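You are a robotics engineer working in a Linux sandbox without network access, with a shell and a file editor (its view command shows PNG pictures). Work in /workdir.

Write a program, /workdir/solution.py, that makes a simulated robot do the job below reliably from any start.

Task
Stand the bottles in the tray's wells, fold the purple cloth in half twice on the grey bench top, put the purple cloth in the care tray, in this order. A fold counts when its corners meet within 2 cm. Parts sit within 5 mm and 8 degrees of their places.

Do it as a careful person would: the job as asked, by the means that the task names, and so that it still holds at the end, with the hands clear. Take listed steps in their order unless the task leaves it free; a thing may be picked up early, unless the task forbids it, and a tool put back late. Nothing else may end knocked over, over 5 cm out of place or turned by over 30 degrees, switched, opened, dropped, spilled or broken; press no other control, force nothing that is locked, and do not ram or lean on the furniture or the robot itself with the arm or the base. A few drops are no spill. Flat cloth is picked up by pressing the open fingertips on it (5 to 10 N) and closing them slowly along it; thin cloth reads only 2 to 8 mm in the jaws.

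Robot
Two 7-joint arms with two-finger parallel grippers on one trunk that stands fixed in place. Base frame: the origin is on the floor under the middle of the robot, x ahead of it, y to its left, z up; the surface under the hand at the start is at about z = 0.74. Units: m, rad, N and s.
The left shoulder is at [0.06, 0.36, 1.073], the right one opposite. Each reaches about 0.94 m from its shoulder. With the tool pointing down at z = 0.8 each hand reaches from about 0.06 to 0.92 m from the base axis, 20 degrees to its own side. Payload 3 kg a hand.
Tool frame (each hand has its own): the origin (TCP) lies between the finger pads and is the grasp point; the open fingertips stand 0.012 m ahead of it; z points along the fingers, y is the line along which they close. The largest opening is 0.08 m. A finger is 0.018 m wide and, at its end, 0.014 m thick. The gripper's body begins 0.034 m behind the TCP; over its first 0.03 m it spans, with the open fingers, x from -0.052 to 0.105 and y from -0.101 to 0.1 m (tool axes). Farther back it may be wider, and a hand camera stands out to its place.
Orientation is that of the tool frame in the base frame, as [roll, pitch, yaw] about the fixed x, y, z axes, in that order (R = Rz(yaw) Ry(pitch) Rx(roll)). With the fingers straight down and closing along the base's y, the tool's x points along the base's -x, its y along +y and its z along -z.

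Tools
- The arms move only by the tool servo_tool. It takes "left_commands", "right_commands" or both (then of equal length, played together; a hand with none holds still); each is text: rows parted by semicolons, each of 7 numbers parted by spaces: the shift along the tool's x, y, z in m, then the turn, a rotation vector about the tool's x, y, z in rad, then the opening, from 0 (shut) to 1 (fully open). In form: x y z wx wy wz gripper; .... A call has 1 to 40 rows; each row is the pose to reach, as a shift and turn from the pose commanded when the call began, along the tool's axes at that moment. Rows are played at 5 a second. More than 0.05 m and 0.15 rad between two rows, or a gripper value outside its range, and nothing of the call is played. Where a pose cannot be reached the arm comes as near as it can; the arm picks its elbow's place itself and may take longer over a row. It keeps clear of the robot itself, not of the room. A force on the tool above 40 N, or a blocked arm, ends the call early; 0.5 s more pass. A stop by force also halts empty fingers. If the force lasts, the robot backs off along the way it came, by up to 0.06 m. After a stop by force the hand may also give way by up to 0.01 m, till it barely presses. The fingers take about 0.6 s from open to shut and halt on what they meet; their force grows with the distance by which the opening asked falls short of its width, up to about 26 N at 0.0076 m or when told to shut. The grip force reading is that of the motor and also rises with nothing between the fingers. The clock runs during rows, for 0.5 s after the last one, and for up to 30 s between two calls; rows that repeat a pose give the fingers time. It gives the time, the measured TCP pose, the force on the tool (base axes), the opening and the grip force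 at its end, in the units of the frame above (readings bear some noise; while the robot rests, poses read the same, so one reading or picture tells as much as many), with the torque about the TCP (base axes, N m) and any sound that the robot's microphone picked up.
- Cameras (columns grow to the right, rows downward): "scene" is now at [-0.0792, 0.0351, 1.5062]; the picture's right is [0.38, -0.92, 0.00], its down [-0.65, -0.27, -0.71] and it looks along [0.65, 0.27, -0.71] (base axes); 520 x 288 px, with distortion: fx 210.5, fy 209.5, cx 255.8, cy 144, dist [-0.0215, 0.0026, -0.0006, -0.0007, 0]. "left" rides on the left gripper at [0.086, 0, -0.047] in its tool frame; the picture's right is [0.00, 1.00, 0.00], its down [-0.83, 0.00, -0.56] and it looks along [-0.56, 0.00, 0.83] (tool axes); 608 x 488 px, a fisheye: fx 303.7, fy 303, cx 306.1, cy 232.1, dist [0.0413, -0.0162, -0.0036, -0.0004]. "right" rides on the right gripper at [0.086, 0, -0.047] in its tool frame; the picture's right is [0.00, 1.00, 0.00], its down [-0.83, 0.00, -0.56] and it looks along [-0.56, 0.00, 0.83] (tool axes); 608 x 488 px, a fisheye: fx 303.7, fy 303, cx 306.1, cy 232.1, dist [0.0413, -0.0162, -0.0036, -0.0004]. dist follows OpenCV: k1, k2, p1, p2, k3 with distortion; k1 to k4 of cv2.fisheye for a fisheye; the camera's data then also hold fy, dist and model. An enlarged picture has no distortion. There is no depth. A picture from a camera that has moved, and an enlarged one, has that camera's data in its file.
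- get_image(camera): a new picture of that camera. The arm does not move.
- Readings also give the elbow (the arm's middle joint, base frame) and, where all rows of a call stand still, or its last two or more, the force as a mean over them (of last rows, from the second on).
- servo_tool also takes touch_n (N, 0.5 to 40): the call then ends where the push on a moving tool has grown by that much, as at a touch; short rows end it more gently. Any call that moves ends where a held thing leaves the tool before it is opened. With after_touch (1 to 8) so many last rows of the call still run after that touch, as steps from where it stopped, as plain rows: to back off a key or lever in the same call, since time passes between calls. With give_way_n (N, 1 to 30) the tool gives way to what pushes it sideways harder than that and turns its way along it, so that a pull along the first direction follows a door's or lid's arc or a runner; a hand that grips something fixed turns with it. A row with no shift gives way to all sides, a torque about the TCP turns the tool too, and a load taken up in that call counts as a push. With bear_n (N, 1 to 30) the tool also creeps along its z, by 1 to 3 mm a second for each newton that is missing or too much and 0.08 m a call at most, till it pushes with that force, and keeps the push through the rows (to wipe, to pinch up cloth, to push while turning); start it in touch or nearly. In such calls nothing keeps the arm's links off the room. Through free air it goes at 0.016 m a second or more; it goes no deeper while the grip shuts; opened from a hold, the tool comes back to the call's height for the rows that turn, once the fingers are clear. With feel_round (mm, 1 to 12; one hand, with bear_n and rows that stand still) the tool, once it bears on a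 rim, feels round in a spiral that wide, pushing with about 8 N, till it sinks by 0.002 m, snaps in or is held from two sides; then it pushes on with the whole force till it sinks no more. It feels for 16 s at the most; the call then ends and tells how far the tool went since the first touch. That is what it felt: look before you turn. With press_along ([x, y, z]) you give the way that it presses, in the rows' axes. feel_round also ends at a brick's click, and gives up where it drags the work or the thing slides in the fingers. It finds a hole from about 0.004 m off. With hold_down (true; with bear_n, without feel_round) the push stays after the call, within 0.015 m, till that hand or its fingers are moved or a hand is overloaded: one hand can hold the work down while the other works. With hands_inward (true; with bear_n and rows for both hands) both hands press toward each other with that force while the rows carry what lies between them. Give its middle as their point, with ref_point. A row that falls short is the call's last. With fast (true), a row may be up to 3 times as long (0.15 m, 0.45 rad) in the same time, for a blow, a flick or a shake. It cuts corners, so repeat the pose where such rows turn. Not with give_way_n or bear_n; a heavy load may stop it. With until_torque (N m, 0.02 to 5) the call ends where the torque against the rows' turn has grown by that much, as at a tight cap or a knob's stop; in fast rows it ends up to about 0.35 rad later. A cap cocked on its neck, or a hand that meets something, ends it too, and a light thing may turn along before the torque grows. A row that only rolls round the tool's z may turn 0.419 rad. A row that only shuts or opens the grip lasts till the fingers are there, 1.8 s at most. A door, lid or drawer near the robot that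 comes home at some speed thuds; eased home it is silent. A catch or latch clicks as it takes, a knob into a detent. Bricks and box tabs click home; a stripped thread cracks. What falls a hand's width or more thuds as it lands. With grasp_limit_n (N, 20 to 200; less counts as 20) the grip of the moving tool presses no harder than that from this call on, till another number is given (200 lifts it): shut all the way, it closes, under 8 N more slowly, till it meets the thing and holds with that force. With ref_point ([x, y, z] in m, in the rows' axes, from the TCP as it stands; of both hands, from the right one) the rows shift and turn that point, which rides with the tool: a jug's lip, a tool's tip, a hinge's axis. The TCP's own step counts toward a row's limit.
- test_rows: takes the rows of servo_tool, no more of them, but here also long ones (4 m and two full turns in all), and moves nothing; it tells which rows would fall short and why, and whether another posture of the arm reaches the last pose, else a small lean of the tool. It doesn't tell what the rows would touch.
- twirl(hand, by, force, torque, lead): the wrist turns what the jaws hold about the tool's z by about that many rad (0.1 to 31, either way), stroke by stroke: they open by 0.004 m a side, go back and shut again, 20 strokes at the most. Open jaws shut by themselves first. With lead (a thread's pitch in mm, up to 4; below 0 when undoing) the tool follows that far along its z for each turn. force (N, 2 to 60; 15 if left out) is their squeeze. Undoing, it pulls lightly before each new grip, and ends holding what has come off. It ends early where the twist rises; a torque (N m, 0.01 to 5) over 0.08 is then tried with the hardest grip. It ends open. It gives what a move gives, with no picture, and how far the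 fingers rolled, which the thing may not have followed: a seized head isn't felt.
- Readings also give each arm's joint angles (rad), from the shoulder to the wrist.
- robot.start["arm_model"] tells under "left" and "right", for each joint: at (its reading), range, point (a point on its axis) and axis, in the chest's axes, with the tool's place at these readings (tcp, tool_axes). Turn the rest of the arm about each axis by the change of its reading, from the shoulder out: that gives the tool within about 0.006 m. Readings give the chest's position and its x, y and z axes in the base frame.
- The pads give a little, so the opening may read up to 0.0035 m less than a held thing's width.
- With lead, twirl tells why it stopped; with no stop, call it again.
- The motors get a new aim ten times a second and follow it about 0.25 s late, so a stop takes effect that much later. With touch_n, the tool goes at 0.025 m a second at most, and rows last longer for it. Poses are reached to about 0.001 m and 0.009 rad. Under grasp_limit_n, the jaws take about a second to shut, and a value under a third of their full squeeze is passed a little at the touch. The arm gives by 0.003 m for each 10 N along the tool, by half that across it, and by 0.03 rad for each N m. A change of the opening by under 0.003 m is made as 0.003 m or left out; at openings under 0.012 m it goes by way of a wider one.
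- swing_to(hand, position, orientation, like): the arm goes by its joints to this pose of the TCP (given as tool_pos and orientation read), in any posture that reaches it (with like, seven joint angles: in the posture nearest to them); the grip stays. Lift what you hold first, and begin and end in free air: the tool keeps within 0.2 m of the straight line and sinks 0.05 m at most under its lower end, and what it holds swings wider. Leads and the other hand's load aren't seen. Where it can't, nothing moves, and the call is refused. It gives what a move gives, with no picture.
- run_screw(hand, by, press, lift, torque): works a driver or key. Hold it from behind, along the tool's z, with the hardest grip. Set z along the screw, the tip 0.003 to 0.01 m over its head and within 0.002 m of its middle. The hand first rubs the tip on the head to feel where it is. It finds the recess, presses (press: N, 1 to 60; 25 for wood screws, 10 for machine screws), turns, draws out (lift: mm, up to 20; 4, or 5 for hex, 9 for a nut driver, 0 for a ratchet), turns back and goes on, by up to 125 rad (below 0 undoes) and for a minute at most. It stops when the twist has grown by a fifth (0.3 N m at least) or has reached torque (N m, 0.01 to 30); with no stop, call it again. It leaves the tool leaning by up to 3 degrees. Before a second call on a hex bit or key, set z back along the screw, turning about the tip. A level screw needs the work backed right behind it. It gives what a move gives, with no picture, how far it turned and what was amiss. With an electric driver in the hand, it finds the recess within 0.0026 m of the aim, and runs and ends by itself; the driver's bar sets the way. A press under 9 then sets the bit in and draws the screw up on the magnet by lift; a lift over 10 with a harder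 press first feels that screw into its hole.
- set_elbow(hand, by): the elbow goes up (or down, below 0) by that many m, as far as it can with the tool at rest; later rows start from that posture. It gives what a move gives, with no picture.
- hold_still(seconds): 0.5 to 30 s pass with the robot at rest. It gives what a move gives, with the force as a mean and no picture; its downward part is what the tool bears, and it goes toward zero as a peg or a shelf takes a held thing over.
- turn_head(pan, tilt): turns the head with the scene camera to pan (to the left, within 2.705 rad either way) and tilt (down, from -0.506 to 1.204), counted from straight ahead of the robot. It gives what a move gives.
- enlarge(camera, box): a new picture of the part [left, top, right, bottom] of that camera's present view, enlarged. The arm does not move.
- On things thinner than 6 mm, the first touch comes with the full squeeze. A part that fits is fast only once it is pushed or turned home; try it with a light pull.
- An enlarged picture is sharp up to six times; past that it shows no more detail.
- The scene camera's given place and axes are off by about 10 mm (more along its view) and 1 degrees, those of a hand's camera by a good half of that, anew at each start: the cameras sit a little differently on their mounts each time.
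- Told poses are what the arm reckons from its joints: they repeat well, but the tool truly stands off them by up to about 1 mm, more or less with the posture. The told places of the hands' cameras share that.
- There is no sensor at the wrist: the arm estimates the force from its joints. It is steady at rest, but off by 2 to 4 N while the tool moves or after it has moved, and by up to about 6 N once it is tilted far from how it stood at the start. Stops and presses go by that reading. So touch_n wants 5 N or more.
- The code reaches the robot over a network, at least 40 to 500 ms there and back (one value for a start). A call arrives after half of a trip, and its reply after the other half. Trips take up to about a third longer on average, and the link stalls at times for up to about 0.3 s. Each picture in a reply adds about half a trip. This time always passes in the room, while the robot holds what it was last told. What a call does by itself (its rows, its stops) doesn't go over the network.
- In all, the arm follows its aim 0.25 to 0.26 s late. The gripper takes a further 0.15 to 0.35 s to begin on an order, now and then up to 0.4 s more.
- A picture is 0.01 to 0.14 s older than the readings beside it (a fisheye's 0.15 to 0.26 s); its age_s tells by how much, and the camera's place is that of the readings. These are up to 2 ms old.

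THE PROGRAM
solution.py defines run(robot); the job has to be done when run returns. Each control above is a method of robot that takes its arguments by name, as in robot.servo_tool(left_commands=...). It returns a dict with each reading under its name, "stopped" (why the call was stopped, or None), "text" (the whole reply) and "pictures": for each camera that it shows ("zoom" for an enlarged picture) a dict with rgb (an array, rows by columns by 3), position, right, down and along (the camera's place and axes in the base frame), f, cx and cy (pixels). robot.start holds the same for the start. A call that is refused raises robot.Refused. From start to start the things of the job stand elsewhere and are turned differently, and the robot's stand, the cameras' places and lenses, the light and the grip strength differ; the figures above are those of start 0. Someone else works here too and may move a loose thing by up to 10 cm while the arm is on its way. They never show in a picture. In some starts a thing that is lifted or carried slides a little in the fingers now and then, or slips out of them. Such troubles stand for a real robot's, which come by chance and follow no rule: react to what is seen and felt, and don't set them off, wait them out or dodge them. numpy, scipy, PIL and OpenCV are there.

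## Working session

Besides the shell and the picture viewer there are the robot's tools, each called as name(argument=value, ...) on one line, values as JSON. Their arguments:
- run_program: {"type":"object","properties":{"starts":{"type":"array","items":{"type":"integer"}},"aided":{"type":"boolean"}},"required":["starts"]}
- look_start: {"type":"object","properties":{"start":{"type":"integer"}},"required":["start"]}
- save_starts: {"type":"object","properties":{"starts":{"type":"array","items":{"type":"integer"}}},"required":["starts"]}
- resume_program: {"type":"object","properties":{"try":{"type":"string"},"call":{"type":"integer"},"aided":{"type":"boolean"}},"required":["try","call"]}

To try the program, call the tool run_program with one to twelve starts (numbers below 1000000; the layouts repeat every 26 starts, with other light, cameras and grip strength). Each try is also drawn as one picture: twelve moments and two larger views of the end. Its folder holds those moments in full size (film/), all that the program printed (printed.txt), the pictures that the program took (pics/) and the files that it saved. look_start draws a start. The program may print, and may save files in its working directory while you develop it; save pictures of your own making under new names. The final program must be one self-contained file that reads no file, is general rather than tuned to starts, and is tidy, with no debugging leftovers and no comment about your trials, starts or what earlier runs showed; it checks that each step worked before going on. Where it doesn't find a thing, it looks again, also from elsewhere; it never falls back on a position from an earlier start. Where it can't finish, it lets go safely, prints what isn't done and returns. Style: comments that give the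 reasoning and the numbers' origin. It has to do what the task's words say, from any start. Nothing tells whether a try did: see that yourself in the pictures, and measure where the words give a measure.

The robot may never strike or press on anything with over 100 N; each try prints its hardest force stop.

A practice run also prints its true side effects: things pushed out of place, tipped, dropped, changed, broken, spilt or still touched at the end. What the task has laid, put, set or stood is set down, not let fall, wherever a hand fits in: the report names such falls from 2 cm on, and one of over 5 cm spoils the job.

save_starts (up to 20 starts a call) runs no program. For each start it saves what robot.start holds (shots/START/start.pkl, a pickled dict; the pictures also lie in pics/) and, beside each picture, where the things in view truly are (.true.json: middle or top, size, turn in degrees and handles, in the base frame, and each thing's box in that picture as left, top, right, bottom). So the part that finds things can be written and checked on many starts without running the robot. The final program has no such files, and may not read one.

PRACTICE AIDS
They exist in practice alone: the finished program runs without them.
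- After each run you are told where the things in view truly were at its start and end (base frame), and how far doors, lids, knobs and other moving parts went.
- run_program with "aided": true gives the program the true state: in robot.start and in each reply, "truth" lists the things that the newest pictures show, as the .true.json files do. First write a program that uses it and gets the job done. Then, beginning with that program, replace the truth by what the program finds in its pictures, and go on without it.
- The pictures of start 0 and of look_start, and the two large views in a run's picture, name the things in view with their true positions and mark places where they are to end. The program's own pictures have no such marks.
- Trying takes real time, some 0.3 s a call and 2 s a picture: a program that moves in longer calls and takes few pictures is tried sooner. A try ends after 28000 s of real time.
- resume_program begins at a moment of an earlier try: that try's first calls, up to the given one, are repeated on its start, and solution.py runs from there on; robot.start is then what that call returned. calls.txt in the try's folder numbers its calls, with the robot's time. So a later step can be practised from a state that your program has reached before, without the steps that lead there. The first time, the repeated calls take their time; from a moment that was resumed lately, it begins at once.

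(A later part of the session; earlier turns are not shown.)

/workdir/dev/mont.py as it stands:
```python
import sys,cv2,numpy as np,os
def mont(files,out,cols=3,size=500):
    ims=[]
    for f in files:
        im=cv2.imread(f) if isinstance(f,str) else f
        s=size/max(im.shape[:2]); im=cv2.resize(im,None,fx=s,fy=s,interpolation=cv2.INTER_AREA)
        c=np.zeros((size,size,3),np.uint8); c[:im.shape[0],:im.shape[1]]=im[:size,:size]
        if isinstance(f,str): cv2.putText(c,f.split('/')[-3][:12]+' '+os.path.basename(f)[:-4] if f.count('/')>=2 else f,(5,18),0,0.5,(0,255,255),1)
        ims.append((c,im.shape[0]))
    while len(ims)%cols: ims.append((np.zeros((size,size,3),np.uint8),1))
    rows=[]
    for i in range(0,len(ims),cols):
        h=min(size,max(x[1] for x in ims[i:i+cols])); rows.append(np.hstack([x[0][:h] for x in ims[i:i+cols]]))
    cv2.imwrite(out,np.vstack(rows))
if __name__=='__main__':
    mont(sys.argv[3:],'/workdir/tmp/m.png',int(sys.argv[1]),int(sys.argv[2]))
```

```bash
cd /workdir && cat src/p2_bench.py; for s in 28 32 34; do echo == $s; grep -E "DROP|INSPECT|TRUE|etback|roll_clear" runs/060_start$s/log.txt | cut -c1-230 | head -24; done
```

```text
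# ------------------------------------------------------------------------------ looking round

# Places and yaws from which the two cameras see all of the workspace, each set from another
# side. From each they look twice, with these leans: near, and far.
OVERVIEWS = ({"left": ([0.38, 0.36], -0.2), "right": ([0.38, -0.16], 0.2)},
             {"left": ([0.60, 0.34], -1.2), "right": ([0.55, -0.22], 1.0)},
             {"left": ([0.55, 0.20], 0.4), "right": ([0.55, -0.30], 0.0)})
OVERVIEW_LEANS = (0.42, 0.0)


def within_reach(hand, pose):
    """The pose, drawn toward the shoulder as far as it takes."""
    inward = unit(SHOULDER[hand][:2] - pose[:2])
    for _ in range(40):
        if reach_left(hand, pose) > 0:
            break
        pose = shifted(pose, 0.01 * inward)
    return pose


def hand_clearance(pose, opening, points):
    """The gap between a hand and the nearest of some points.

    The hand is three boxes in the tool's axes: fingers, body with camera, and wrist.
    """
    spread = opening / 2 + 0.028
    boxes = np.array([[[-0.012, -spread, -0.034], [0.012, spread, FINGERTIP]],
                      [[-0.052, -0.101, -0.120], [0.105, 0.101, -0.034]],
                      [[-0.070, -0.070, -0.300], [0.070, 0.070, -0.120]]])
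    local = ((points - pose[:3]) @ tool_axes(pose))[:, None]
    outside = np.maximum(boxes[:, 0] - local, local - boxes[:, 1])
    gaps = np.where(outside.max(-1) > 0, length(np.maximum(outside, 0)), outside.max(-1))
    return gaps.min(initial=1.0)


class Bench:
    """What was last seen on the bench, and the ways of looking at it anew."""

    def __init__(self, rig):
        self.rig = rig
        self.tray = None
        self.bottles = {}           # the foot and axis of each, wherever it is
        self.seated = set()         # those that were felt, or seen from close by, in their wells
        self.cloth = self.bare = None
        self.edge = self.lane = None    # x of the front edge; y of the clear strip to fold on

    def overview(self, turn=0):
        rig, pictures = self.rig, []
        for lean in OVERVIEW_LEANS:
            rig.move_hands({hand: [raised(rig.aim[hand], max(rig.aim[hand][2], 1.0)),
                                   pose_at(xy, 1.13, yaw, lean)]
                            for hand, (xy, yaw) in OVERVIEWS[turn].items()})
            pictures += [rig.look(hand) for hand in HANDS]
        rig.unwind(*HANDS)
        self.cloth, self.bare = cloth_cells(pictures), bare_cells(pictures)
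        return pictures

    def search(self, spot):
        """Look over the bench, from further sides if need be, till spot(pictures) finds a thing."""
        pictures = []
        for turn in range(len(OVERVIEWS)):
            pictures += self.overview(turn)
            found = spot(pictures)
            if found is not None:
                return found
        return None

    def go_over(self, tray):
        view = pose_to_view(at_height(tray, TRAY_RIM_Z), 0.35, 0.0, -0.35)
        self.rig.travel("left", within_reach("left", view))

    def over_tray(self):
        """Find the tray anywhere on the bench, and look straight down on it."""
        def spot(pictures):
            tray = spot_tray(pictures)
            if tray is None:
                return None
            self.go_over(tray)
            return spot_tray([self.rig.look("left")])

        tray = self.search(spot)
        if tray is None:
            raise Setback("the tray is nowhere to be seen")
        return tray

    def calibrate(self):
        """Find the tray, and use it to learn how the hands' cameras sit on their mounts."""
        rig = self.rig
        tray = self.over_tray()
        pictures = [rig.look_closely("left", tray_box(tray))]
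        # Turning the hand shows a camera's offset, shifting it sideways shows its twist.
        views = {"left": [(0.9, 0, 0), (0, 0.15, 0.15), (-1.5, -0.1, 0), (0, 0.1, -0.2)],
                 "right": [(0.2, 0.1, -0.3), (0.5, 0.2, -0.1), (1.9, 0.2, 0)]}
        for hand, other in (HANDS, HANDS[::-1]):
            rig.park(other)
            for yaw, lean, aside in views[hand]:
                pose = pose_to_view(at_height(tray, TRAY_RIM_Z) + [0, aside, 0], 0.35, yaw, lean)
                rig.move(hand, within_reach(hand, pose))
                pictures.append(rig.look_closely(hand, tray_box(tray)))
        tray, mounts, share = fit_mounts(tray, pictures)
        if share < 0.55:
            raise Setback("the tray did not look the same from all sides")
        self.tray = tray
        rig.mount.update(mounts)

    def survey(self):
        self.calibrate()
        self.find_edge()
        return True

    def find_tray(self):
        """Look down on the tray, after a search if it has gone, and fit its place anew."""
        self.go_over(self.tray)
        rough = spot_tray([self.rig.look("left")])
        if rough is None or length(rough[:2] - self.tray[:2]) > 0.05:
            rough = self.over_tray()
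        rough[2] = self.tray[2] + wrap(rough[2] - self.tray[2], np.pi)
        picture = self.rig.look_closely("left", tray_box(rough))
        fits = [fit_tray(rough, picture, rough=True)]
        if length(rough[:2] - self.tray[:2]) < 0.012:
            fits.append(fit_tray(self.tray, picture))
        tray, share = max(fits, key=lambda fit: fit[1])
        if share < 0.4:
            raise Setback("the tray can't be made out")
        self.tray = tray

    def find_bottles(self):
        """Look where each bottle is.

        From afar, one in its well and one on the tray's top beside it can look the same. So
        this is no proof that one is seated, but it does tell if one has been taken away.
        """
        def place_of(pictures, bottle):
            in_well = well_floor(self.tray, bottle), UP
            looks_seated = stands_in_well(pictures, self.tray, bottle)
            if looks_seated and bottle in self.seated:
                return in_well
            place = spot_bottle(pictures, self.tray, bottle)
            if place is None:
                return in_well if looks_seated else None
            if length((place[0] - in_well[0])[:2]) > 0.04:
                self.seated.discard(bottle)
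            return in_well if bottle in self.seated else place

        def spot(pictures):
            tray = spot_tray(pictures)
            if tray is None or length(tray[:2] - self.tray[:2]) > 0.015:
                self.find_tray()
            places = {bottle: place_of(pictures, bottle) for bottle in BOTTLES}
            return places if all(places.values()) else None

        places = self.search(spot)
        if places is None:
            self.find_tray()
            raise Setback("a bottle is nowhere to be seen")
        self.bottles = places

    def inspect_bottle(self, bottle):
        """The true foot and axis of a bottle that has fallen or is on the tray, from two sides."""
        rig = self.rig
        foot, axis = self.bottles[bottle]
        hand = "left" if foot[1] > 0 else "right"
        rig.park(OTHER[hand])
        middle, pictures = foot + bottle.height / 2 * axis, []
        for turn in (-0.7, 0.7):
            pose = pose_to_view(middle, 0.26, bearing(middle - SHOULDER[hand]) + turn, 0.1)
            rig.move(hand, within_reach(hand, raised(pose, max(pose[2], CRUISE_Z))))
            pictures.append(rig.look_closely(hand, cube(middle, 0.08)))
        foot, axis, _ = locate_bottle(pictures, bottle, foot + bottle.shoulder * axis)
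        foot, axis, share = best_fit(pictures, bottle, [(foot, axis), (well_floor(self.tray, bottle), UP)])
        if share < 0.35:
            raise Setback(f"the {bottle.name} can't be made out")
        return foot, axis

    def find_cloth(self):
        def spot(pictures):
            cells = WORKSPACE.xy[cloth_cells(pictures)]
            # Even as a tight heap it covers more than a square of 7 cm.
            return cells.mean(0) if len(cells) * WORKSPACE.cell**2 > 0.07**2 else None

        place = self.search(spot)
        if place is None:
            raise Setback("the cloth is nowhere to be seen")
        return place

    def find_edge(self):
        """Find the bench's front edge, which the robot stands square to."""
        rig = self.rig
        self.overview()
        x, y = WORKSPACE.xy[:, 0, 0], WORKSPACE.xy[0, :, 1]
        rough = np.median(x[self.bare[:, np.abs(y) < 0.2].argmax(0)]) - WORKSPACE.cell
        rig.move_hands({"left": [pose_to_view(np.array([rough + 0.10, 0.05, BENCH_Z]), 0.36, 0.0, -0.4)],
                        "right": [PARK["right"]]})
        picture = rig.look_closely("left", cube(np.array([rough, 0.03, BENCH_Z]), [0.04, 0.2, 0]))
        along = np.linspace(-0.15, 0.2, 60)
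        (edge,), share = fit_edges(
            lambda edge: [(picture, Edge(at_height(np.c_[0 * along + edge, along], BENCH_Z),
                                         np.array([-1.0, 0, 0]), "light"))],
            [rough], [0.02], (0.02, 0.005, 0.002))
        if share < 0.4:
            raise Setback("the bench's front edge can't be made out")
        self.edge = edge

    def choose_lane(self):
        """Choose where along the front edge to fold, as near to the robot's middle as may be."""
        x, y = WORKSPACE.xy[:, 0, 0], WORKSPACE.xy[0, :, 1]
        # The flat cloth needs bare top, and the hands beside it need room for their cameras.
        free = self.bare[(x > self.edge + 0.02) & (x < self.edge + 0.33)].mean(0) > 0.96
        spare = ndimage.distance_transform_edt(free) * WORKSPACE.cell - CLOTH_SIDE / 2
        obstacles = self.obstacles(cloth=False)
        for i in np.flatnonzero(spare > -0.05):
            spare[i] = min(spare[i], *(
                hand_clearance(pose, 0.04, obstacles) + 0.01 for by in (0.0, 0.15, 0.3)
                for pose in hand_poses(stance([self.edge + by, y[i]], LOW_Z, WIDEST)).values()))
        self.lane = y[(np.minimum(spare, 0.05) - 0.05 * np.abs(y)).argmax()]

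    def obstacles(self, but=None, cloth=True):
        """Points on the tops of what stands about."""
        tray = Grid(-TRAY_HALF, TRAY_HALF + 0.001, 0.011).xy.reshape(-1, 2)
        solid = np.abs(tray - COMPARTMENT).max(1) > 0.10
        points = [at_height(on_tray(self.tray, tray[solid]), TRAY_RIM_Z)]
        if cloth:
            # A heap of this cloth stands 5 to 7 cm high at its peak.
            points.append(at_height(WORKSPACE.xy[::2, ::2][self.cloth[::2, ::2]], BENCH_Z + 0.06))
        for bottle, (foot, axis) in self.bottles.items():
            if bottle != but:
                ring = heading(np.arange(8) * np.pi / 4) @ square_to(axis)
                points += [foot + bottle.height * axis + bottle.CAP_RADIUS * ring]
                points += [foot + share * bottle.shoulder * axis + bottle.radius * ring
                           for share in np.linspace(0, 1, 5)]
        return np.concatenate(points)


== 28
DROP polish bottle 18 20 [-0.059  0.128]
DROP cleaner bottle 8 15 [0.114 0.059]
TRUE {'name': 'cleaner bottle', 'centre': [0.565, 0.297, 0.819], 'size': [0.033, 0.033, 0.098], 'yaw': -61.0, 'tilt': 0, 'foot_top_z': [0.77, 0.868]}
INSPECT cleaner bottle [0.565 0.296 0.768] [-0.012 -0.007  1.   ] middle [0.565 0.295 0.817] in tray 9.552943441351602e-05
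DROP oil bottle 23 25 [0.088 0.104]
TRUE {'name': 'oil bottle', 'centre': [0.597, 0.298, 0.813], 'size': [0.026, 0.026, 0.086], 'yaw': 145.0, 'tilt': 0, 'foot_top_z': [0.77, 0.856]}
INSPECT oil bottle [0.597 0.297 0.769] [-0.008 -0.015  1.   ] middle [0.596 0.296 0.812] in tray 0.012052515649101633
TRUE {'name': 'polish bottle', 'centre': [0.794, 0.339, 0.76], 'size': [0.04, 0.04, 0.11], 'yaw': -127.0, 'tilt': 90, 'foot_top_z': [0.732, 0.788]}
INSPECT polish bottle [0.75  0.368 0.76 ] [ 0.807 -0.591 -0.006] middle [0.795 0.336 0.76 ] in tray 0.09078973915079223
roll_clear (pol, [0.75  0.368 0.76 ], [ 0.807 -0.591 -0.006]) -> None
TRUE {'name': 'polish bottle', 'centre': [0.783, 0.323, 0.76], 'size': [0.04, 0.04, 0.11], 'yaw': -127.0, 'tilt': 90, 'foot_top_z': [0.737, 0.783]}
INSPECT polish bottle [0.738 0.353 0.76 ] [ 0.803 -0.596 -0.001] middle [0.782 0.32  0.76 ] in tray 0.0905073074353311
roll_clear (pol, [0.738 0.353 0.76 ], [ 0.803 -0.596 -0.001]) -> None
TRUE {'name': 'polish bottle', 'centre': [0.772, 0.308, 0.76], 'size': [0.04, 0.04, 0.11], 'yaw': -127.0, 'tilt': 90, 'foot_top_z': [0.733, 0.787]}
INSPECT polish bottle [0.729 0.338 0.759] [ 0.806 -0.592 -0.006] middle [0.773 0.305 0.759] in tray 0.09215902822815435
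roll_clear (pol, [0.729 0.338 0.759], [ 0.806 -0.592 -0.006]) -> None
TRUE {'name': 'polish bottle', 'centre': [0.762, 0.292, 0.76], 'size': [0.04, 0.04, 0.11], 'yaw': 53.0, 'tilt': 90, 'foot_top_z': [0.733, 0.787]}
INSPECT polish bottle [0.719 0.323 0.757] [ 0.799 -0.601  0.014] middle [0.763 0.29  0.757] in tray 0.09369288598750676
roll_clear (pol, [0.719 0.323 0.757], [ 0.799 -0.601  0.014]) -> None
TRUE {'name': 'polish bottle', 'centre': [0.751, 0.277, 0.76], 'size': [0.04, 0.04, 0.11], 'yaw': 53.0, 'tilt': 90, 'foot_top_z': [0.737, 0.783]}
INSPECT polish bottle [0.708 0.307 0.76 ] [ 0.799 -0.601 -0.006] middle [0.752 0.274 0.76 ] in tray 0.09447608139073528
roll_clear (pol, [0.708 0.307 0.76 ], [ 0.799 -0.601 -0.006]) -> None
TRUE {'name': 'polish bottle', 'centre': [0.739, 0.262, 0.76], 'size': [0.04, 0.04, 0.11], 'yaw': 53.0, 'tilt': 90, 'foot_top_z': [0.731, 0.788]}
INSPECT polish bottle [0.695 0.292 0.761] [ 0.8   -0.599 -0.011] middle [0.739 0.259 0.76 ] in tray 0.09324429780987477
== 32
DROP polish bottle 19 22 [-0.038  0.134]
TRUE {'name': 'polish bottle', 'centre': [0.767, 0.311, 0.825], 'size': [0.04, 0.04, 0.11], 'yaw': 106.0, 'tilt': 0, 'foot_top_z': [0.77, 0.88]}
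INSPECT polish bottle [0.768 0.311 0.772] [-0.002  0.001  1.   ] middle [0.768 0.312 0.827] in tray 0.04155377925991814
DROP cleaner bottle 26 28 [0.013 0.126]
DROP oil bottle 19 21 [0.075 0.13 ]
TRUE {'name': 'cleaner bottle', 'centre': [0.675, 0.263, 0.757], 'size': [0.033, 0.033, 0.098], 'yaw': 153.0, 'tilt': 90, 'foot_top_z': [0.733, 0.78]}
INSPECT cleaner bottle [0.697 0.308 0.76 ] [-0.433 -0.901 -0.036] middle [0.676 0.264 0.758] in tray 0.0768750306227483
roll_clear (cle, [0.697 0.308 0.76 ], [-0.433 -0.901 -0.036]) -> None
TRUE {'name': 'cleaner bottle', 'centre': [0.684, 0.259, 0.757], 'size': [0.033, 0.033, 0.098], 'yaw': 153.0, 'tilt': 90, 'foot_top_z': [0.738, 0.775]}
INSPECT cleaner bottle [0.704 0.305 0.763] [-0.425 -0.904 -0.055] middle [0.683 0.261 0.76 ] in tray 0.07621989610791959
roll_clear (cle, [0.704 0.305 0.763], [-0.425 -0.904 -0.055]) -> None
TRUE {'name': 'cleaner bottle', 'centre': [0.664, 0.269, 0.757], 'size': [0.033, 0.033, 0.098], 'yaw': 153.0, 'tilt': 90, 'foot_top_z': [0.738, 0.775]}
INSPECT cleaner bottle [0.688 0.313 0.761] [-0.451 -0.891 -0.044] middle [0.666 0.27  0.759] in tray 0.07664982009774775
roll_clear (cle, [0.688 0.313 0.761], [-0.451 -0.891 -0.044]) -> None
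TRUE {'name': 'cleaner bottle', 'centre': [0.673, 0.264, 0.757], 'size': [0.033, 0.033, 0.098], 'yaw': 153.0, 'tilt': 90, 'foot_top_z': [0.733, 0.78]}
INSPECT cleaner bottle [0.694 0.31  0.761] [-0.43  -0.902 -0.045] middle [0.673 0.266 0.759] in tray 0.07627534008996241
roll_clear (cle, [0.694 0.31  0.761], [-0.43  -0.902 -0.045]) -> None
TRUE {'name': 'cleaner bottle', 'centre': [0.687, 0.258, 0.757], 'size': [0.033, 0.033, 0.098], 'yaw': -27.0, 'tilt': 90, 'foot_top_z': [0.738, 0.775]}
INSPECT cleaner bottle [0.708 0.303 0.76 ] [-0.436 -0.899 -0.038] middle [0.687 0.259 0.758] in tray 0.075959326646078
roll_clear (cle, [0.708 0.303 0.76 ], [-0.436 -0.899 -0.038]) -> None
TRUE {'name': 'cleaner bottle', 'centre': [0.669, 0.267, 0.757], 'size': [0.033, 0.033, 0.098], 'yaw': 153.0, 'tilt': 90, 'foot_top_z': [0.734, 0.779]}
INSPECT cleaner bottle [0.693 0.311 0.761] [-0.452 -0.891 -0.046] middle [0.671 0.268 0.759] in tray 0.07596493036965042
roll_clear (cle, [0.693 0.311 0.761], [-0.452 -0.891 -0.046]) -> None
TRUE {'name': 'cleaner bottle', 'centre': [0.68, 0.261, 0.757], 'size': [0.033, 0.033, 0.098], 'yaw': 153.0, 'tilt': 90, 'foot_top_z': [0.736, 0.778]}
== 34
DROP polish bottle 32 35 [-0.104  0.088]
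TRUE {'name': 'polish bottle', 'centre': [0.51, 0.513, 0.825], 'size': [0.04, 0.04, 0.11], 'yaw': 28.0, 'tilt': 0, 'foot_top_z': [0.77, 0.88]}
INSPECT polish bottle [0.511 0.514 0.771] [-0.    -0.006  1.   ] middle [0.511 0.514 0.826] in tray 0.01910464689585875
DROP cleaner bottle 30 34 [-0.016  0.049]
DROP oil bottle 21 28 [ 0.042 -0.014]
TRUE {'name': 'cleaner bottle', 'centre': [0.657, 0.449, 0.762], 'size': [0.033, 0.033, 0.098], 'yaw': -97.0, 'tilt': 90, 'foot_top_z': [0.741, 0.782]}
TRUE {'name': 'oil bottle', 'centre': [0.64, 0.33, 0.758], 'size': [0.026, 0.026, 0.086], 'yaw': -2.0, 'tilt': 90, 'foot_top_z': [0.74, 0.776]}
INSPECT oil bottle [0.64  0.373 0.76 ] [-0.01  -0.999 -0.036] middle [0.64  0.33  0.759] in tray -0.06274902400624383
TRUE {'name': 'cleaner bottle', 'centre': [0.657, 0.449, 0.762], 'size': [0.033, 0.033, 0.098], 'yaw': -97.0, 'tilt': 90, 'foot_top_z': [0.741, 0.782]}
TRUE {'name': 'cleaner bottle', 'centre': [0.657, 0.449, 0.762], 'size': [0.033, 0.033, 0.098], 'yaw': -97.0, 'tilt': 90, 'foot_top_z': [0.741, 0.782]}
TRUE {'name': 'cleaner bottle', 'centre': [0.657, 0.449, 0.762], 'size': [0.033, 0.033, 0.098], 'yaw': -97.0, 'tilt': 90, 'foot_top_z': [0.741, 0.782]}
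TRUE {'name': 'cleaner bottle', 'centre': [0.657, 0.449, 0.762], 'size': [0.033, 0.033, 0.098], 'yaw': -97.0, 'tilt': 90, 'foot_top_z': [0.741, 0.782]}
TRUE {'name': 'cleaner bottle', 'centre': [0.657, 0.449, 0.762], 'size': [0.033, 0.033, 0.098], 'yaw': -97.0, 'tilt': 90, 'foot_top_z': [0.741, 0.782]}
TRUE {'name': 'cleaner bottle', 'centre': [0.657, 0.449, 0.762], 'size': [0.033, 0.033, 0.098], 'yaw': -97.0, 'tilt': 90, 'foot_top_z': [0.741, 0.782]}
TRUE {'name': 'cleaner bottle', 'centre': [0.657, 0.449, 0.762], 'size': [0.033, 0.033, 0.098], 'yaw': -97.0, 'tilt': 90, 'foot_top_z': [0.741, 0.782]}
INSPECT cleaner bottle [0.618 0.464 0.744] [ 0.949 -0.234  0.212] middle [0.665 0.453 0.754] in tray -0.017631254078361996
TRUE {'name': 'cleaner bottle', 'centre': [0.657, 0.449, 0.762], 'size': [0.033, 0.033, 0.098], 'yaw': -97.0, 'tilt': 90, 'foot_top_z': [0.741, 0.782]}
```

```bash
cd /workdir && cat src/p1_things.py; python3 dev/mont.py 3 600 $(for s in 28 32 34; do ls runs/060_start$s/film/* | tail -1; done); ls runs/060_start28/film
```

```text
# ------------------------------------------------------------------------------ the tray

# Measured in rectified close-ups. In the tray's own frame x runs along the row of wells,
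# from the widest to the narrowest, and y from the compartment to the wells.
TRAY_HALF = np.array([0.110, 0.138])
TRAY_RIM_Z = BENCH_Z + 0.030
TRAY_FLOOR_Z = BENCH_Z + 0.005
COMPARTMENT = np.array([0.0, -0.028])   # its middle; inside it is 0.21 square
WELL_PLAY = 0.0015                      # each well's radius exceeds its bottle's by this


class Bottle(namedtuple("Bottle", "name radius height hue well")):
    """A kind of bottle. The hue is the bearing of its colour in the (red, blue) layers."""

    CAP_RADIUS, CAP_HEIGHT = 0.010, 0.016
    LABEL_FROM = 0.0305

    @property
    def label_to(self):
        """Where the label's white ends; its top seventh is a dark band."""
        return self.LABEL_FROM + 0.86 * (self.height - 0.035 - self.LABEL_FROM)

    @property
    def shoulder(self):
        return self.height - 0.032

    @property
    def grip_height(self):
        """With the TCP here the pads cover the cap and the tips stay off the shoulder."""
        return self.height - 0.007


# Tallest first, so that the hand's body passes over those that still stand about.
BOTTLES = (Bottle("polish bottle", 0.0200, 0.110, np.radians(-56), (-0.068, 0.110)),
           Bottle("cleaner bottle", 0.0165, 0.098, np.radians(-143), (0.004, 0.110)),
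           Bottle("oil bottle", 0.0130, 0.086, np.radians(-81), (0.072, 0.110)))


def on_tray(tray, xy):
    """Places of the tray's frame in the base frame; a tray is [x, y, yaw]."""
    xy = np.asarray(xy, float)
    return tray[:2] + xy[..., :1] * heading(tray[2]) + xy[..., 1:] * across(heading(tray[2]))


def past_tray(tray, xy, middle=(0, 0), half=TRAY_HALF):
    """How far places lie beyond the tray, or a rectangle on it; below zero they are inside."""
    axes = np.stack([heading(tray[2]), across(heading(tray[2]))], 1)
    return (np.abs((xy - on_tray(tray, middle)) @ axes) - half).max(-1)


def past_compartment(tray, xy):
    return past_tray(tray, xy, COMPARTMENT, 0.105)


def ground(tray, xy):
    """The height of what a thing would rest on at these places."""
    return np.select([past_compartment(tray, xy) < 0, past_tray(tray, xy) < 0],
                     [TRAY_FLOOR_Z, TRAY_RIM_Z], BENCH_Z)


def well_floor(tray, bottle):
    return at_height(on_tray(tray, bottle.well), TRAY_FLOOR_Z)


def tray_edges(tray, picture, layer="unblue", wells=True):
    """The tray's outline as the picture should show it, and the far rims of its wells."""
    edges = []
    for out in np.array([[1, 0], [-1, 0], [0, 1], [0, -1]]):
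        local = (out + np.linspace(-0.92, 0.92, 24)[:, None] * across(out)) * TRAY_HALF
        normal = on_tray(tray, out) - tray[:2]
        # A side that faces the camera shows its foot, any other its rim. The compartment's
        # walls are rounded off at both, by about a millimetre.
        rounded = local[:, 1] < 0.082
        if (picture.position[:2] - on_tray(tray, out * TRAY_HALF)) @ normal > 0:
            z, inset = BENCH_Z, 0.0005 + 0.0008 * rounded
        else:
            z, inset = TRAY_RIM_Z - 0.0015 * rounded, 0.0002 + 0 * rounded
        edges.append(Edge(at_height(on_tray(tray, local - inset[:, None] * out), z),
                          at_height(normal, 0), layer))
    for bottle in BOTTLES if wells else ():
        middle = on_tray(tray, bottle.well)
        ring = heading(bearing(middle - picture.position[:2]) + np.linspace(-1.2, 1.2, 14))
        edges.append(Edge(at_height(middle + (bottle.radius + WELL_PLAY) * ring, TRAY_RIM_Z),
                          at_height(-ring, 0), "light"))
    return edges


def tray_box(tray):
    corners = on_tray(tray, cube(np.zeros(3), 1)[:, :2] * (TRAY_HALF + 0.03))
    return at_height(corners, np.tile([BENCH_Z, TRAY_RIM_Z], 4))


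def spot_tray(pictures):
    """The tray's rough place: a rectangle of its size with wood inside and none around it."""
    points = at_height(WORKSPACE.xy, TRAY_RIM_Z - 0.01)
    votes, views = 0, 0
    for picture in pictures:
        pixels, seen = picture.project(points), picture.sees(points)
        # The wood's red reads 0.22 to 0.35, that of the brown floor 0.13 at the most.
        wood = (ramp(picture.read("red", pixels), 0.12, 0.22)
                * ramp(picture.read("blue", pixels), -0.05, -0.20))
        votes, views = votes + seen * (2 * wood - 1), views + seen
    votes = (votes / np.maximum(views, 1)).astype(np.float32)
    offsets = Grid((-0.22, -0.22), (0.222, 0.222), WORKSPACE.cell).xy
    best = (0.0, None)
    for yaw in np.arange(0, np.pi, np.radians(3)):
        beyond = past_tray(np.array([0, 0, yaw]), offsets)
        inside, around = beyond < 0, (beyond >= 0) & (beyond < 0.025)
        template = (inside / inside.sum() - around / around.sum()).astype(np.float32) / 2
        score = cv2.filter2D(votes, -1, template, borderType=cv2.BORDER_CONSTANT)
        if score.max() > best[0]:
            peak = np.unravel_index(score.argmax(), score.shape)
            best = (score.max(), np.r_[WORKSPACE.place(peak), yaw])
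    return best[1] if best[0] > 0.4 else None


def facing_wells(tray, picture):
    """The outline fits both ways round; take the way in which the wells' dark mouths fit too."""
    def contrast(trial):
        ring = heading(np.linspace(0, 2 * np.pi, 24, endpoint=False))
        total = 0.0
        for bottle in BOTTLES:
            inner, outer = (np.log(picture.read("light", picture.project(at_height(
                on_tray(trial, bottle.well) + (bottle.radius + margin) * ring, TRAY_RIM_Z))))
                for margin in (-0.003, 0.005))
            total += np.abs(outer - inner).mean()
        return total
    return max((tray, tray + [0, 0, np.pi]), key=contrast)


def fit_tray(tray, picture, rough=False):
    """The tray's exact place from a close or a rough one, and how well it fits there."""
    spread = [0.02, 0.02, 0.1]
    # A bottle may stand in any of the wells, or be held over it.
    picture.posts = [(at_height(on_tray(tray, bottle.well), TRAY_FLOOR_Z + bottle.height + 0.05),
                      bottle.radius + 0.005) for bottle in BOTTLES]
    if rough:
        tray, _ = fit_edges(lambda t: [(picture, e) for e in tray_edges(t, picture, "warm", False)],
                            tray, spread, (0.012, 0.005))
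    return fit_edges(lambda t: [(picture, e) for e in tray_edges(t, picture)],
                     tray, spread, (0.003, 0.0015))


def fit_mounts(tray, pictures):
    """The tray's place together with how both hands' cameras truly sit on their mounts.

    The tray keeps still while the cameras turn and shift, so only the true mounts make its
    outline fit in all pictures at once.
    """
    def model(numbers, **how):
        mounts = dict(zip(HANDS, numbers[3:].reshape(2, 6)))
        true = [picture.remounted(mounts[picture.camera]) for picture in pictures]
        return [(p, edge) for p in true for edge in tray_edges(numbers[:3], p, **how)]

    spread = np.r_[0.02, 0.02, 0.1, np.tile([0.005] * 3 + [0.01] * 3, 2)]
    numbers, _ = fit_edges(lambda n: model(n, layer="warm", wells=False),
                           np.r_[tray, np.zeros(12)], spread, (0.018, 0.007))
    first = pictures[0].remounted(numbers[3:9])
    numbers[:3] = facing_wells(numbers[:3], first)
    numbers, share = fit_edges(model, numbers, spread, (0.003, 0.0015))
    return numbers[:3], dict(zip(HANDS, numbers[3:].reshape(2, 6))), share


# ------------------------------------------------------------------------------ the bottles

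def bottle_likeness(picture, bottle, feet, axis, sunk=False):
    """From 0 to 1: coloured body, pale label, coloured shoulder and black cap, each in place."""
    sight = picture.position - feet
    facing = unit(sight - (sight * axis).sum(-1, keepdims=True) * axis)

    def part(radius, height):
        pixels = picture.project(feet + radius * facing + height * axis)
        return [picture.read(name, pixels) for name in ("red", "blue", "light")]

    def coloured(red, blue, tint, tolerance):
        off_hue = np.abs(wrap(np.arctan2(blue, red) - bottle.hue))
        return (ramp(np.hypot(red, blue), tint / 2, tint)
                * ramp(off_hue, tolerance + 0.15, tolerance))

    # The shoulder faces the light and shows the full colour; sheen dulls the body's.
    shoulder = coloured(*part((bottle.radius + 0.008) / 2, bottle.shoulder + 0.005)[:2], 0.9, 0.15)
    body = coloured(*part(bottle.radius, bottle.LABEL_FROM / 2)[:2], 0.35, 0.45)
    red, blue, light = part(bottle.radius, (bottle.LABEL_FROM + bottle.label_to) / 2)
    label = ramp(np.hypot(red, blue), 0.4, 0.2) * ramp(light, 0.4, 0.6)
    red, blue, light = part(0.003, bottle.height - 0.004)
    cap = ramp(np.hypot(red, blue), 0.25, 0.12) * ramp(light, 0.7, 0.45)
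    seen = picture.sees(feet) & picture.sees(feet + bottle.height * axis)
    # In a well the body is hidden, and a neighbour may hide the label.
    return seen * cap * shoulder * (1.0 if sunk else (0.3 + 0.7 * body) * (0.2 + 0.8 * label))


def stands_in_well(pictures, tray, bottle):
    feet = well_floor(tray, bottle) + at_height(Grid([-0.002] * 2, [0.003] * 2, 0.002).xy, 0)
    return max(bottle_likeness(picture, bottle, feet, UP, sunk=True).max() for picture in pictures) > 0.6


def spot_bottle(pictures, tray, bottle):
    """The rough foot and axis of a bottle that stands or lies anywhere, or None."""
    middles = at_height(WORKSPACE.xy, ground(tray, WORKSPACE.xy) + bottle.radius)
    # To save time, a lying bottle is sought only about cells of a strong, warm or green colour.
    near = ndimage.binary_dilation(np.any([
        picture.sees(middles) & (picture.read("blue", picture.project(middles)) < -0.35)
        & (picture.read("tint", picture.project(middles)) > 0.7) for picture in pictures], 0),
        iterations=3)
    poses = [(np.ones_like(near), -bottle.radius * UP, UP)]
    poses += [(near, -bottle.shoulder * axis, axis)
              for axis in at_height(heading(np.arange(0, 2 * np.pi, 0.16)), 0)]
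    best = (0.0, None)
    for cells, to_foot, axis in poses:
        scores = np.zeros((len(pictures), *cells.shape), np.float32)
        scores[:, cells] = [bottle_likeness(picture, bottle, middles[cells] + to_foot, axis)
                            for picture in pictures]
        # The cameras' errors part the pictures' peaks by a cell or two, so each is widened.
        scores = ndimage.gaussian_filter(ndimage.maximum_filter(scores, (1, 3, 3)), (0, 1, 1))
        total = (scores**2).sum(0)
        peak = np.unravel_index(total.argmax(), total.shape)
        # Leads, wood and print score up to 0.35, a bottle seen from the side close to 1.
        if scores.max(0)[peak] > 0.45 and total[peak] > best[0]:
            best = (total[peak], (middles[peak] + to_foot, axis))
    return best[1]


def bottle_edges(picture, bottle, foot, axis, held=False):
    """A bottle's outline and the label's two rims. In the hand, the fingers hide the cap."""
    sight = picture.position - foot
    sight = sight - (sight @ axis) * axis
    facing, distance = unit(sight), length(sight)
    sideways = np.cross(axis, facing)

    def around(angles):
        return np.cos(angles)[:, None] * facing + np.sin(angles)[:, None] * sideways

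    def arc(radius, height, outward, layer, behind=0.0):
        ring = around(behind + np.linspace(-1.1, 1.1, 16))
        return Edge(foot + radius * ring + height * axis, outward * axis, layer)

    def flanks(radius, low, high, layer):
        tangent = np.arccos(min(radius / distance, 1.0))
        heights = np.linspace(low, high, 10)[:, None]
        return [Edge(foot + radius * out + heights * axis, out, layer)
                for out in around(np.array([-tangent, tangent]))]

    edges = [arc(bottle.radius, bottle.LABEL_FROM, 1, "unblue"),
             arc(bottle.radius, bottle.label_to, 1, "light")]
    if held:
        return edges + flanks(bottle.radius, bottle.LABEL_FROM + 0.001, bottle.label_to, "light")
    top = bottle.height
    far_rim = (picture.position - foot) @ axis > top
    return (edges + [arc(bottle.CAP_RADIUS - 0.0003, top, 1, "dark", np.pi * far_rim)]
            + flanks(bottle.radius, 0.004, bottle.LABEL_FROM - 0.002, "unblue")
            + flanks(bottle.CAP_RADIUS, top - 0.012, top - 0.002, "dark"))


def fit_bottle(picture, bottle, xy, floor):
    """A standing bottle's exact place, and how well it fits there."""
    def model(place):
        foot = at_height(place, floor)
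        return [(picture, edge) for edge in bottle_edges(picture, bottle, foot, UP)]
    return fit_edges(model, xy, [0.02, 0.02], (0.007, 0.003, 0.0015))


def fit_tilted_bottle(pictures, bottle, foot, axis, held):
    """A bottle's foot and axis in any pose. In the hand, the grip has fixed most of that."""
    pivot, shift, tilt, reaches = ((bottle.grip_height, 0.002, 0.02, (0.006, 0.003, 0.0012)) if held else
                                   (bottle.height / 2, 0.01, 0.2, (0.012, 0.006, 0.003, 0.0015)))
    sideways = square_to(axis)

    def posed(numbers):
        tilted = unit(axis + numbers[3:] @ sideways)
        return foot + numbers[:3] + pivot * (axis - tilted), tilted

    def model(numbers):
        return [(picture, edge) for picture in pictures
                for edge in bottle_edges(picture, bottle, *posed(numbers), held)]

    numbers, share = fit_edges(model, np.zeros(5), [shift] * 3 + [tilt] * 2, reaches)
    return *posed(numbers), share


def best_fit(pictures, bottle, guesses, held=False):
    return max((fit_tilted_bottle(pictures, bottle, *guess, held) for guess in guesses),
               key=lambda fit: fit[2])


def locate_bottle(pictures, bottle, near):
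    """The foot, axis and fit of a bottle in any pose, with its shoulder within 3 cm of a place."""
    steps = np.arange(-0.03, 0.031, 0.005)
    shoulders = near + np.array(list(product(steps, repeat=3)))
    guesses = []
    for tilt in np.arange(0, 2.0, 0.26):
        for turn in np.linspace(0, 2 * np.pi, int(24 * np.sin(tilt)) + 1, endpoint=False):
            axis = at_height(np.sin(tilt) * heading(turn), np.cos(tilt))
            feet = shoulders - bottle.shoulder * axis
            weights = sum(bottle_likeness(picture, bottle, feet, axis) for picture in pictures)**6
            guesses.append((weights.sum(), (feet[weights >= 0.7 * weights.max()].mean(0), axis)))
    foot, axis, _ = best_fit(pictures, bottle, ranked(guesses)[:12])
    # The label looks much the same end for end, and dark wood may pass for a cap.
    other_end = foot + (bottle.LABEL_FROM + bottle.label_to) * axis
    return best_fit(pictures, bottle, [(foot, axis), (other_end, -axis)])


# ------------------------------------------------------------------------------ the bench

def purple(picture, pixels):
    """From 0 to 1. The cloth's blue reads 0.3 to 0.7; blue leads and print lack its red."""
    return (ramp(picture.read("blue", pixels), 0.08, 0.24)
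            * ramp(picture.read("red", pixels), -0.08, 0.0))


def largest_patch(mask):
    labels, count = ndimage.label(mask)
    return labels == 1 + np.bincount(labels.ravel())[1:].argmax() if count else mask


def cloth_cells(pictures):
    """The cells of the workspace that most pictures show purple."""
    points = at_height(WORKSPACE.xy, BENCH_Z + 0.01)
    votes = sum(picture.sees(points) * (purple(picture, picture.project(points)) - 0.45)
                for picture in pictures)
    return largest_patch(ndimage.binary_opening(votes > 0, iterations=2))


def bare_cells(pictures):
    """The cells of the workspace that are bare bench top, or lie under the cloth.

    Bare top is neutral in colour and smooth; shadows are too soft to count as edges. A cell
    is bare if any picture shows it so, since tall things hide other cells in each. The
    floor is cut off by the bench's edge, so only the largest patch is kept.
    """
    points = at_height(WORKSPACE.xy, BENCH_Z)
    bare = False
    for picture in pictures:
        pixels = picture.project(points)
        light = picture.read("light", pixels)
        slope = ndimage.gaussian_gradient_magnitude(np.log(light), 0.7)
        rough = (picture.read("tint", pixels) > 0.16) | (slope > 0.05) | (light < 0.5)
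        cloth = ndimage.binary_dilation(purple(picture, pixels) > 0.5, iterations=5)
        bare = bare | (picture.sees(points) & (cloth | ~ndimage.binary_dilation(rough)))
    return largest_patch(bare)


00_0s.png
01_28s.png
02_57s.png
03_100s.png
04_132s.png
05_173s.png
06_218s.png
07_280s.png
08_360s.png
09_509s.png
10_637s.png
11_760s.png
```

```bash
cd /workdir && cat dev/load.py; cat dev/t14.py; cat dev/hooks.py; cat dev/h2.py; ls runs/060_start28 runs/060_start28/pics | head -30
```

```text
import glob,json,pickle,time,sys,os
src=''.join(open(f).read() for f in sorted(glob.glob('/workdir/src/p[0-9]*.py')))
exec(src)
np.set_printoptions(suppress=True,linewidth=200,precision=4)
def loadpic(f,camera,mount=np.zeros(6),grey=None):
    c=json.load(open(f[:-4]+'.json'))
    for k in ('position','right','down','along','dist'):
        if k in c: c[k]=np.array(c[k],float)
    c['rgb']=cv2.imread(f)[:,:,::-1].copy()
    return Picture(c,camera,mount,bench_grey(c) if grey is None else grey)
def draw(pic,edges,im=None):
    im=pic.data['rgb'][...,::-1].copy() if im is None else im
    for e in edges:
        for u in pic.project(e.points): cv2.circle(im,(int(round(u[0]*8)),int(round(u[1]*8))),8,(0,255,0),-1,cv2.LINE_AA,3)
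    return im
sys.path.insert(0,"/workdir/dev"); from mont import mont
def truth_of(s):
    T={}
    for g in glob.glob(f'/workdir/shots/{s}/pics/*.true.json'):
        for t in json.load(open(g))['things']: T.setdefault(t['name'],t)
    return T
exec(open('/workdir/dev/t9.py').read().split("if __name__")[0])
def insp_cases(run):
    L=open(run+'/log.txt').read().splitlines(); zs=sorted(glob.glob(run+'/pics/*_zoom.png'),key=lambda f:int(os.path.basename(f).split('_')[0])); k=-1; out=[]
    m=[l for l in L if l.startswith('fit_mounts')][-1]
    mount={h:nums(m.split(h+':')[1])[:6] for h in HANDS}
    grey={h:bench_grey(loadpic(sorted(glob.glob(run+f'/pics/*_{h}.png'))[1],h).data) for h in HANDS}
    for i,l in enumerate(L):
        if 'enlarge' in l and l.startswith('  #'): k+=1; h=l.split()[-1]
        if l.startswith('locate_bottle'):
            b=[b for b in BOTTLES if b.name[:3] in l[:20]][0]; n=nums(l)
            t=[x for x in L[i:i+4] if x.startswith('TRUE')][0]
            out.append(([loadpic(zs[j],h,mount[h],grey[h]) for j in (k-1,k)],b,n[:3],n[3:6],n[6:9],n[9],eval(t[5:])))
    return out
if __name__=='__main__':
    ims=[]
    for d in sorted(glob.glob('/workdir/runs/059*')):
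        last=None
        for P,b,near,f,a,s,t in insp_cases(d):
            if t['centre']==last: continue
            last=t['centre']; err=1000*(f+b.height/2*a-t['centre'])
            print(d[-7:],b.name[:3],'share %.2f'%s,'tilt',t['tilt'],'fit tilt %.0f'%np.degrees(np.arccos(min(a[2],1))),'err',err.round(),'z',t['centre'][2])
            if s<0.5:
              for p in P:
                im=np.clip(p.data['rgb'][...,::-1]*(200/p.grey.mean()),0,255).astype(np.uint8)
                ims.append(cv2.resize(draw(p,bottle_edges(p,b,f,a),im),(380,380)))
    ims=ims[:8]
    while len(ims)%4: ims.append(0*ims[0])
    cv2.imwrite('/workdir/tmp/m.png',np.vstack([np.hstack(ims[i:i+4]) for i in range(0,len(ims),4)]))

# ---- development hooks
import functools, pickle, time
np.set_printoptions(suppress=True, linewidth=200, precision=3)
TRUTH = {}
def log(*a):
    with open('log.txt', 'a') as f: print(*(str(x).replace("\n", "").replace("array", "") for x in a), file=f)
class Spy:
    def __init__(s, r):
        s.r = r; s.start = r.start; s.Refused = r.Refused; s.n = 0; s.see(r.start)
    def see(s, o):
        for t in o.get('truth') or []: TRUTH[t['name']] = t
    def __getattr__(s, name):
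        def call(**kw):
            o = getattr(s.r, name)(**kw); s.n += 1; s.see(o)
            if name == 'servo_tool':
                for h in HANDS:
                    if h + '_commands' in kw:
                        log(f"  #{s.n} t={o['clock']:.1f} {h[0]} p={o[h+'_tool_pos']} F={o[h+'_force']} w={o[h+'_width']} q={np.round(o[h+'_joint angles'],1).tolist()}", {k: v for k, v in kw.items() if 'commands' not in k} or '', (o['stopped'] or '')[:90], [f'{k}: {v}' for k, v in o.items() if 'sound' in k or 'heard' in k] or '')
                for l in o['text'].splitlines():
                    if 'out of reach' in l: log('SHORT', f'#{s.n}', l[:230], np.round(o[l.split()[0] + '_joint angles'], 2) if l.split()[0] in HANDS else '')
            elif name in ('swing_to', 'set_elbow'): log(f"  #{s.n} {name} t={o['clock']:.1f}", kw['hand'], o[kw['hand'] + '_joint angles'])
            elif name in ('get_image', 'enlarge'): log(f"  #{s.n} {name} {kw['camera']}")
            return o
        return call
def _short(v):
    if isinstance(v, Bottle): return v.name[:3]
    if isinstance(v, np.ndarray): return str(v) if v.size < 14 else f'array{v.shape}'
    if isinstance(v, (tuple, list)): return '(' + ', '.join(_short(x) for x in v[:6]) + ')'
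    if isinstance(v, dict): return '{' + ', '.join(f'{_short(k)}: {_short(x)}' for k, x in v.items()) + '}'
    if isinstance(v, (float, np.floating)): return '%.4f' % v
    if isinstance(v, (str, int, bool, type(None), np.bool_)): return str(v)
    return type(v).__name__
def watch(*names):
    for n in names:
        if n not in globals(): continue
        def mk(f, n=n):
            @functools.wraps(f)
            def g(*a, **k):
                o = f(*a, **k); log(n, _short([x for x in a if not isinstance(x, (Picture, Rig, Bench, list))]), '->', _short(o)); return o
            return g
        globals()[n] = mk(globals()[n])
watch('spot_tray', 'fit_tray', 'fit_mounts', 'fit_bottle', 'fit_held_bottle', 'plan_carry', 'relay_place')
# ---- cloth logging
NS=[0]
def tc(rig,fresh=False):
    if fresh: rig.robot.get_image(camera='scene')
    t=TRUTH.get('purple cloth')
    return None if t is None else np.array(t['own_corners'])
def gapstr(c):
    if c is None: return ''
    D=length(c[:,None]-c[None]); 
    return str(np.round(1000*(c-[0,0,0.74])).astype(int).tolist()).replace(' ','')+' gaps '+' '.join('%.0f'%(1000*D[i,j]) for i,j in ((0,1),(1,2),(2,3),(3,0),(0,2),(1,3)))
def draw_outline(o,tag,half=0.22,marks=()):
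    g=Grid(o.middle-half,o.middle+half,half/200); p=o.picture
    px=p.project(at_height(g.xy[::-1,::-1],BENCH_Z+0.003)).astype(np.float32)
    im=cv2.remap(p.data['rgb'][...,::-1],px[...,0],px[...,1],cv2.INTER_AREA)
    im=np.clip(im*(190/p.grey.mean()),0,255).astype(np.uint8)
    U=lambda q:tuple(int(v) for v in (len(g.xy)-1-(np.array(q)[:2]-g.low)/g.cell)[::-1])
    for i,q in enumerate(TRUTH.get('purple cloth',{}).get('own_corners',[])):
        cv2.circle(im,U(q),3,(0,255,0) if q[2]<0.75 else (0,200,255),1); cv2.putText(im,str(i),(U(q)[0]+5,U(q)[1]),0,0.5,(0,255,0),1)
    for t in o.tips():
        if t.trust>0.15: cv2.putText(im,'%.0f'%(10*t.trust),(U(t.xy)[0]-14,U(t.xy)[1]+12),0,0.45,(255,255,255),1)
    for q in marks: cv2.drawMarker(im,U(q),(0,0,255),cv2.MARKER_CROSS,10,2)
    cv2.putText(im,tag,(5,45),0,0.6,(0,255,255),2)
    return im
LAST={}
_view=Cloth.view
def view(self,*a,**k):
    pass
    o=_view(self,*a,**k); rig=self.bench.rig
    if AIDED: rig.robot.get_image(camera='scene')
    rect=sorted(cv2.minAreaRect(o.points.astype(np.float32))[1])
    tag='v%d #%d f%d'%(NS[0],rig.robot.n,self.folds)
    log('VIEW',tag,'t=%.0f'%rig.readings['clock'],'area %.2f'%(o.area/CLOTH_SIDE**2),'rect %.0f x %.0f fill %.2f'%(1000*rect[0],1000*rect[1],o.area/rect[0]/rect[1]),gapstr(tc(rig)))
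    LAST.update(o=o,tag=tag,name=f'snap{NS[0]:02d}.png'); cv2.imwrite(LAST['name'],draw_outline(o,tag))
    pickle.dump(dict(data={k:v for k,v in o.picture.data.items()},grey=o.picture.grey,mount=rig.mount,middle=o.grid.low+0.3,truth=tc(rig),folds=self.folds,edge=self.bench.edge),open(f'view{NS[0]:02d}.pkl','wb'))
    pickle.dump(dict(mount=rig.mount,grey=rig.grey,tray=self.bench.tray,edge=self.bench.edge,lane=self.bench.lane,bare=self.bench.bare,cloth=self.bench.cloth,C={k:(v.__name__ if callable(v) else v) for k,v in self.__dict__.items() if k!='bench'},n=rig.robot.n),open(f'state{NS[0]:02d}.pkl','wb'))
    NS[0]+=1
    return o
Cloth.view=view
_pinch=pinch
def pinch(rig,*hands):
    if LAST: cv2.imwrite(LAST['name'],draw_outline(LAST['o'],LAST['tag'],marks=[rig.aim[h] for h in hands]))
    try: _pinch(rig,*hands)
    finally: log('PINCH',[rig.width(h) for h in hands])
_letgo=let_go_of_cloth
def let_go_of_cloth(rig,*hands):
    if AIDED: log('LETGO',[rig.pose(h)[:3] for h in hands],[rig.width(h) for h in hands],gapstr(tc(rig,True)))
    _letgo(rig,*hands)
_to=take_overhang
def take_overhang(bench,poses):
    rig=bench.rig; _to(bench,poses)
    log('TOOK',[rig.pose(h)[:3] for h in poses],[rig.width(h) for h in poses],gapstr(tc(rig,True)) if AIDED else '')
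    if AIDED:
      for h in poses:
        p=rig.look_closely(h,cube(rig.pose(h)[:3],[0.025,0.025,0.025]))
        cv2.imwrite(f'snap{NS[0]-1:02d}{h[0]}.png',np.clip(p.data['rgb'][...,::-1]*(200/p.grey.mean()),0,255).astype(np.uint8))
_sc=see_corner
def see_corner(rig,hand,e,d):
    r=_sc(rig,hand,e,d)
    if AIDED and hand=='right': log('MID',gapstr(tc(rig,True)))
    return r
watch('stretch','shove','see_corner','take_corners','pull_hem_to_edge','fold_sheet','fold_strip','stow','spread')
AIDED=True
def resume(robot,s):
    rig=Rig(Spy(robot)); bench=Bench(rig)
    rig.mount['left'],rig.mount['right'],bench.tray=(np.array(v) for v in STATES[s])
    bench.bottles={b:(well_floor(bench.tray,b),UP) for b in BOTTLES}
    return rig,bench
STATES={1:([0.0036,-0.0064,-0.0043,-0.0115,-0.0102,-0.0076],[0.0043,0,0.0035,-0.0005,0.0002,-0.0093],[0.6899,0.4086,1.6906]),
        11:([0.004,0.0015,0.0112,0.0033,-0.0002,-0.0032],[-0.0026,0.0018,-0.0013,-0.007,-0.0024,-0.0086],[0.5963,0.3746,2.2043])}
runs/060_start28:
calls.txt
film
film.png
log.txt
pics
printed.txt
solution.py

runs/060_start28/pics:
000_left.json
000_left.png
000_right.json
000_right.png
000_scene.json
000_scene.png
002_left.json
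002_left.png
003_right.json
003_right.png
005_left.json
005_left.png
006_right.json
006_right.png
009_left.json
009_left.png
010_zoom.json
010_zoom.png
014_zoom.json
014_zoom.png
```

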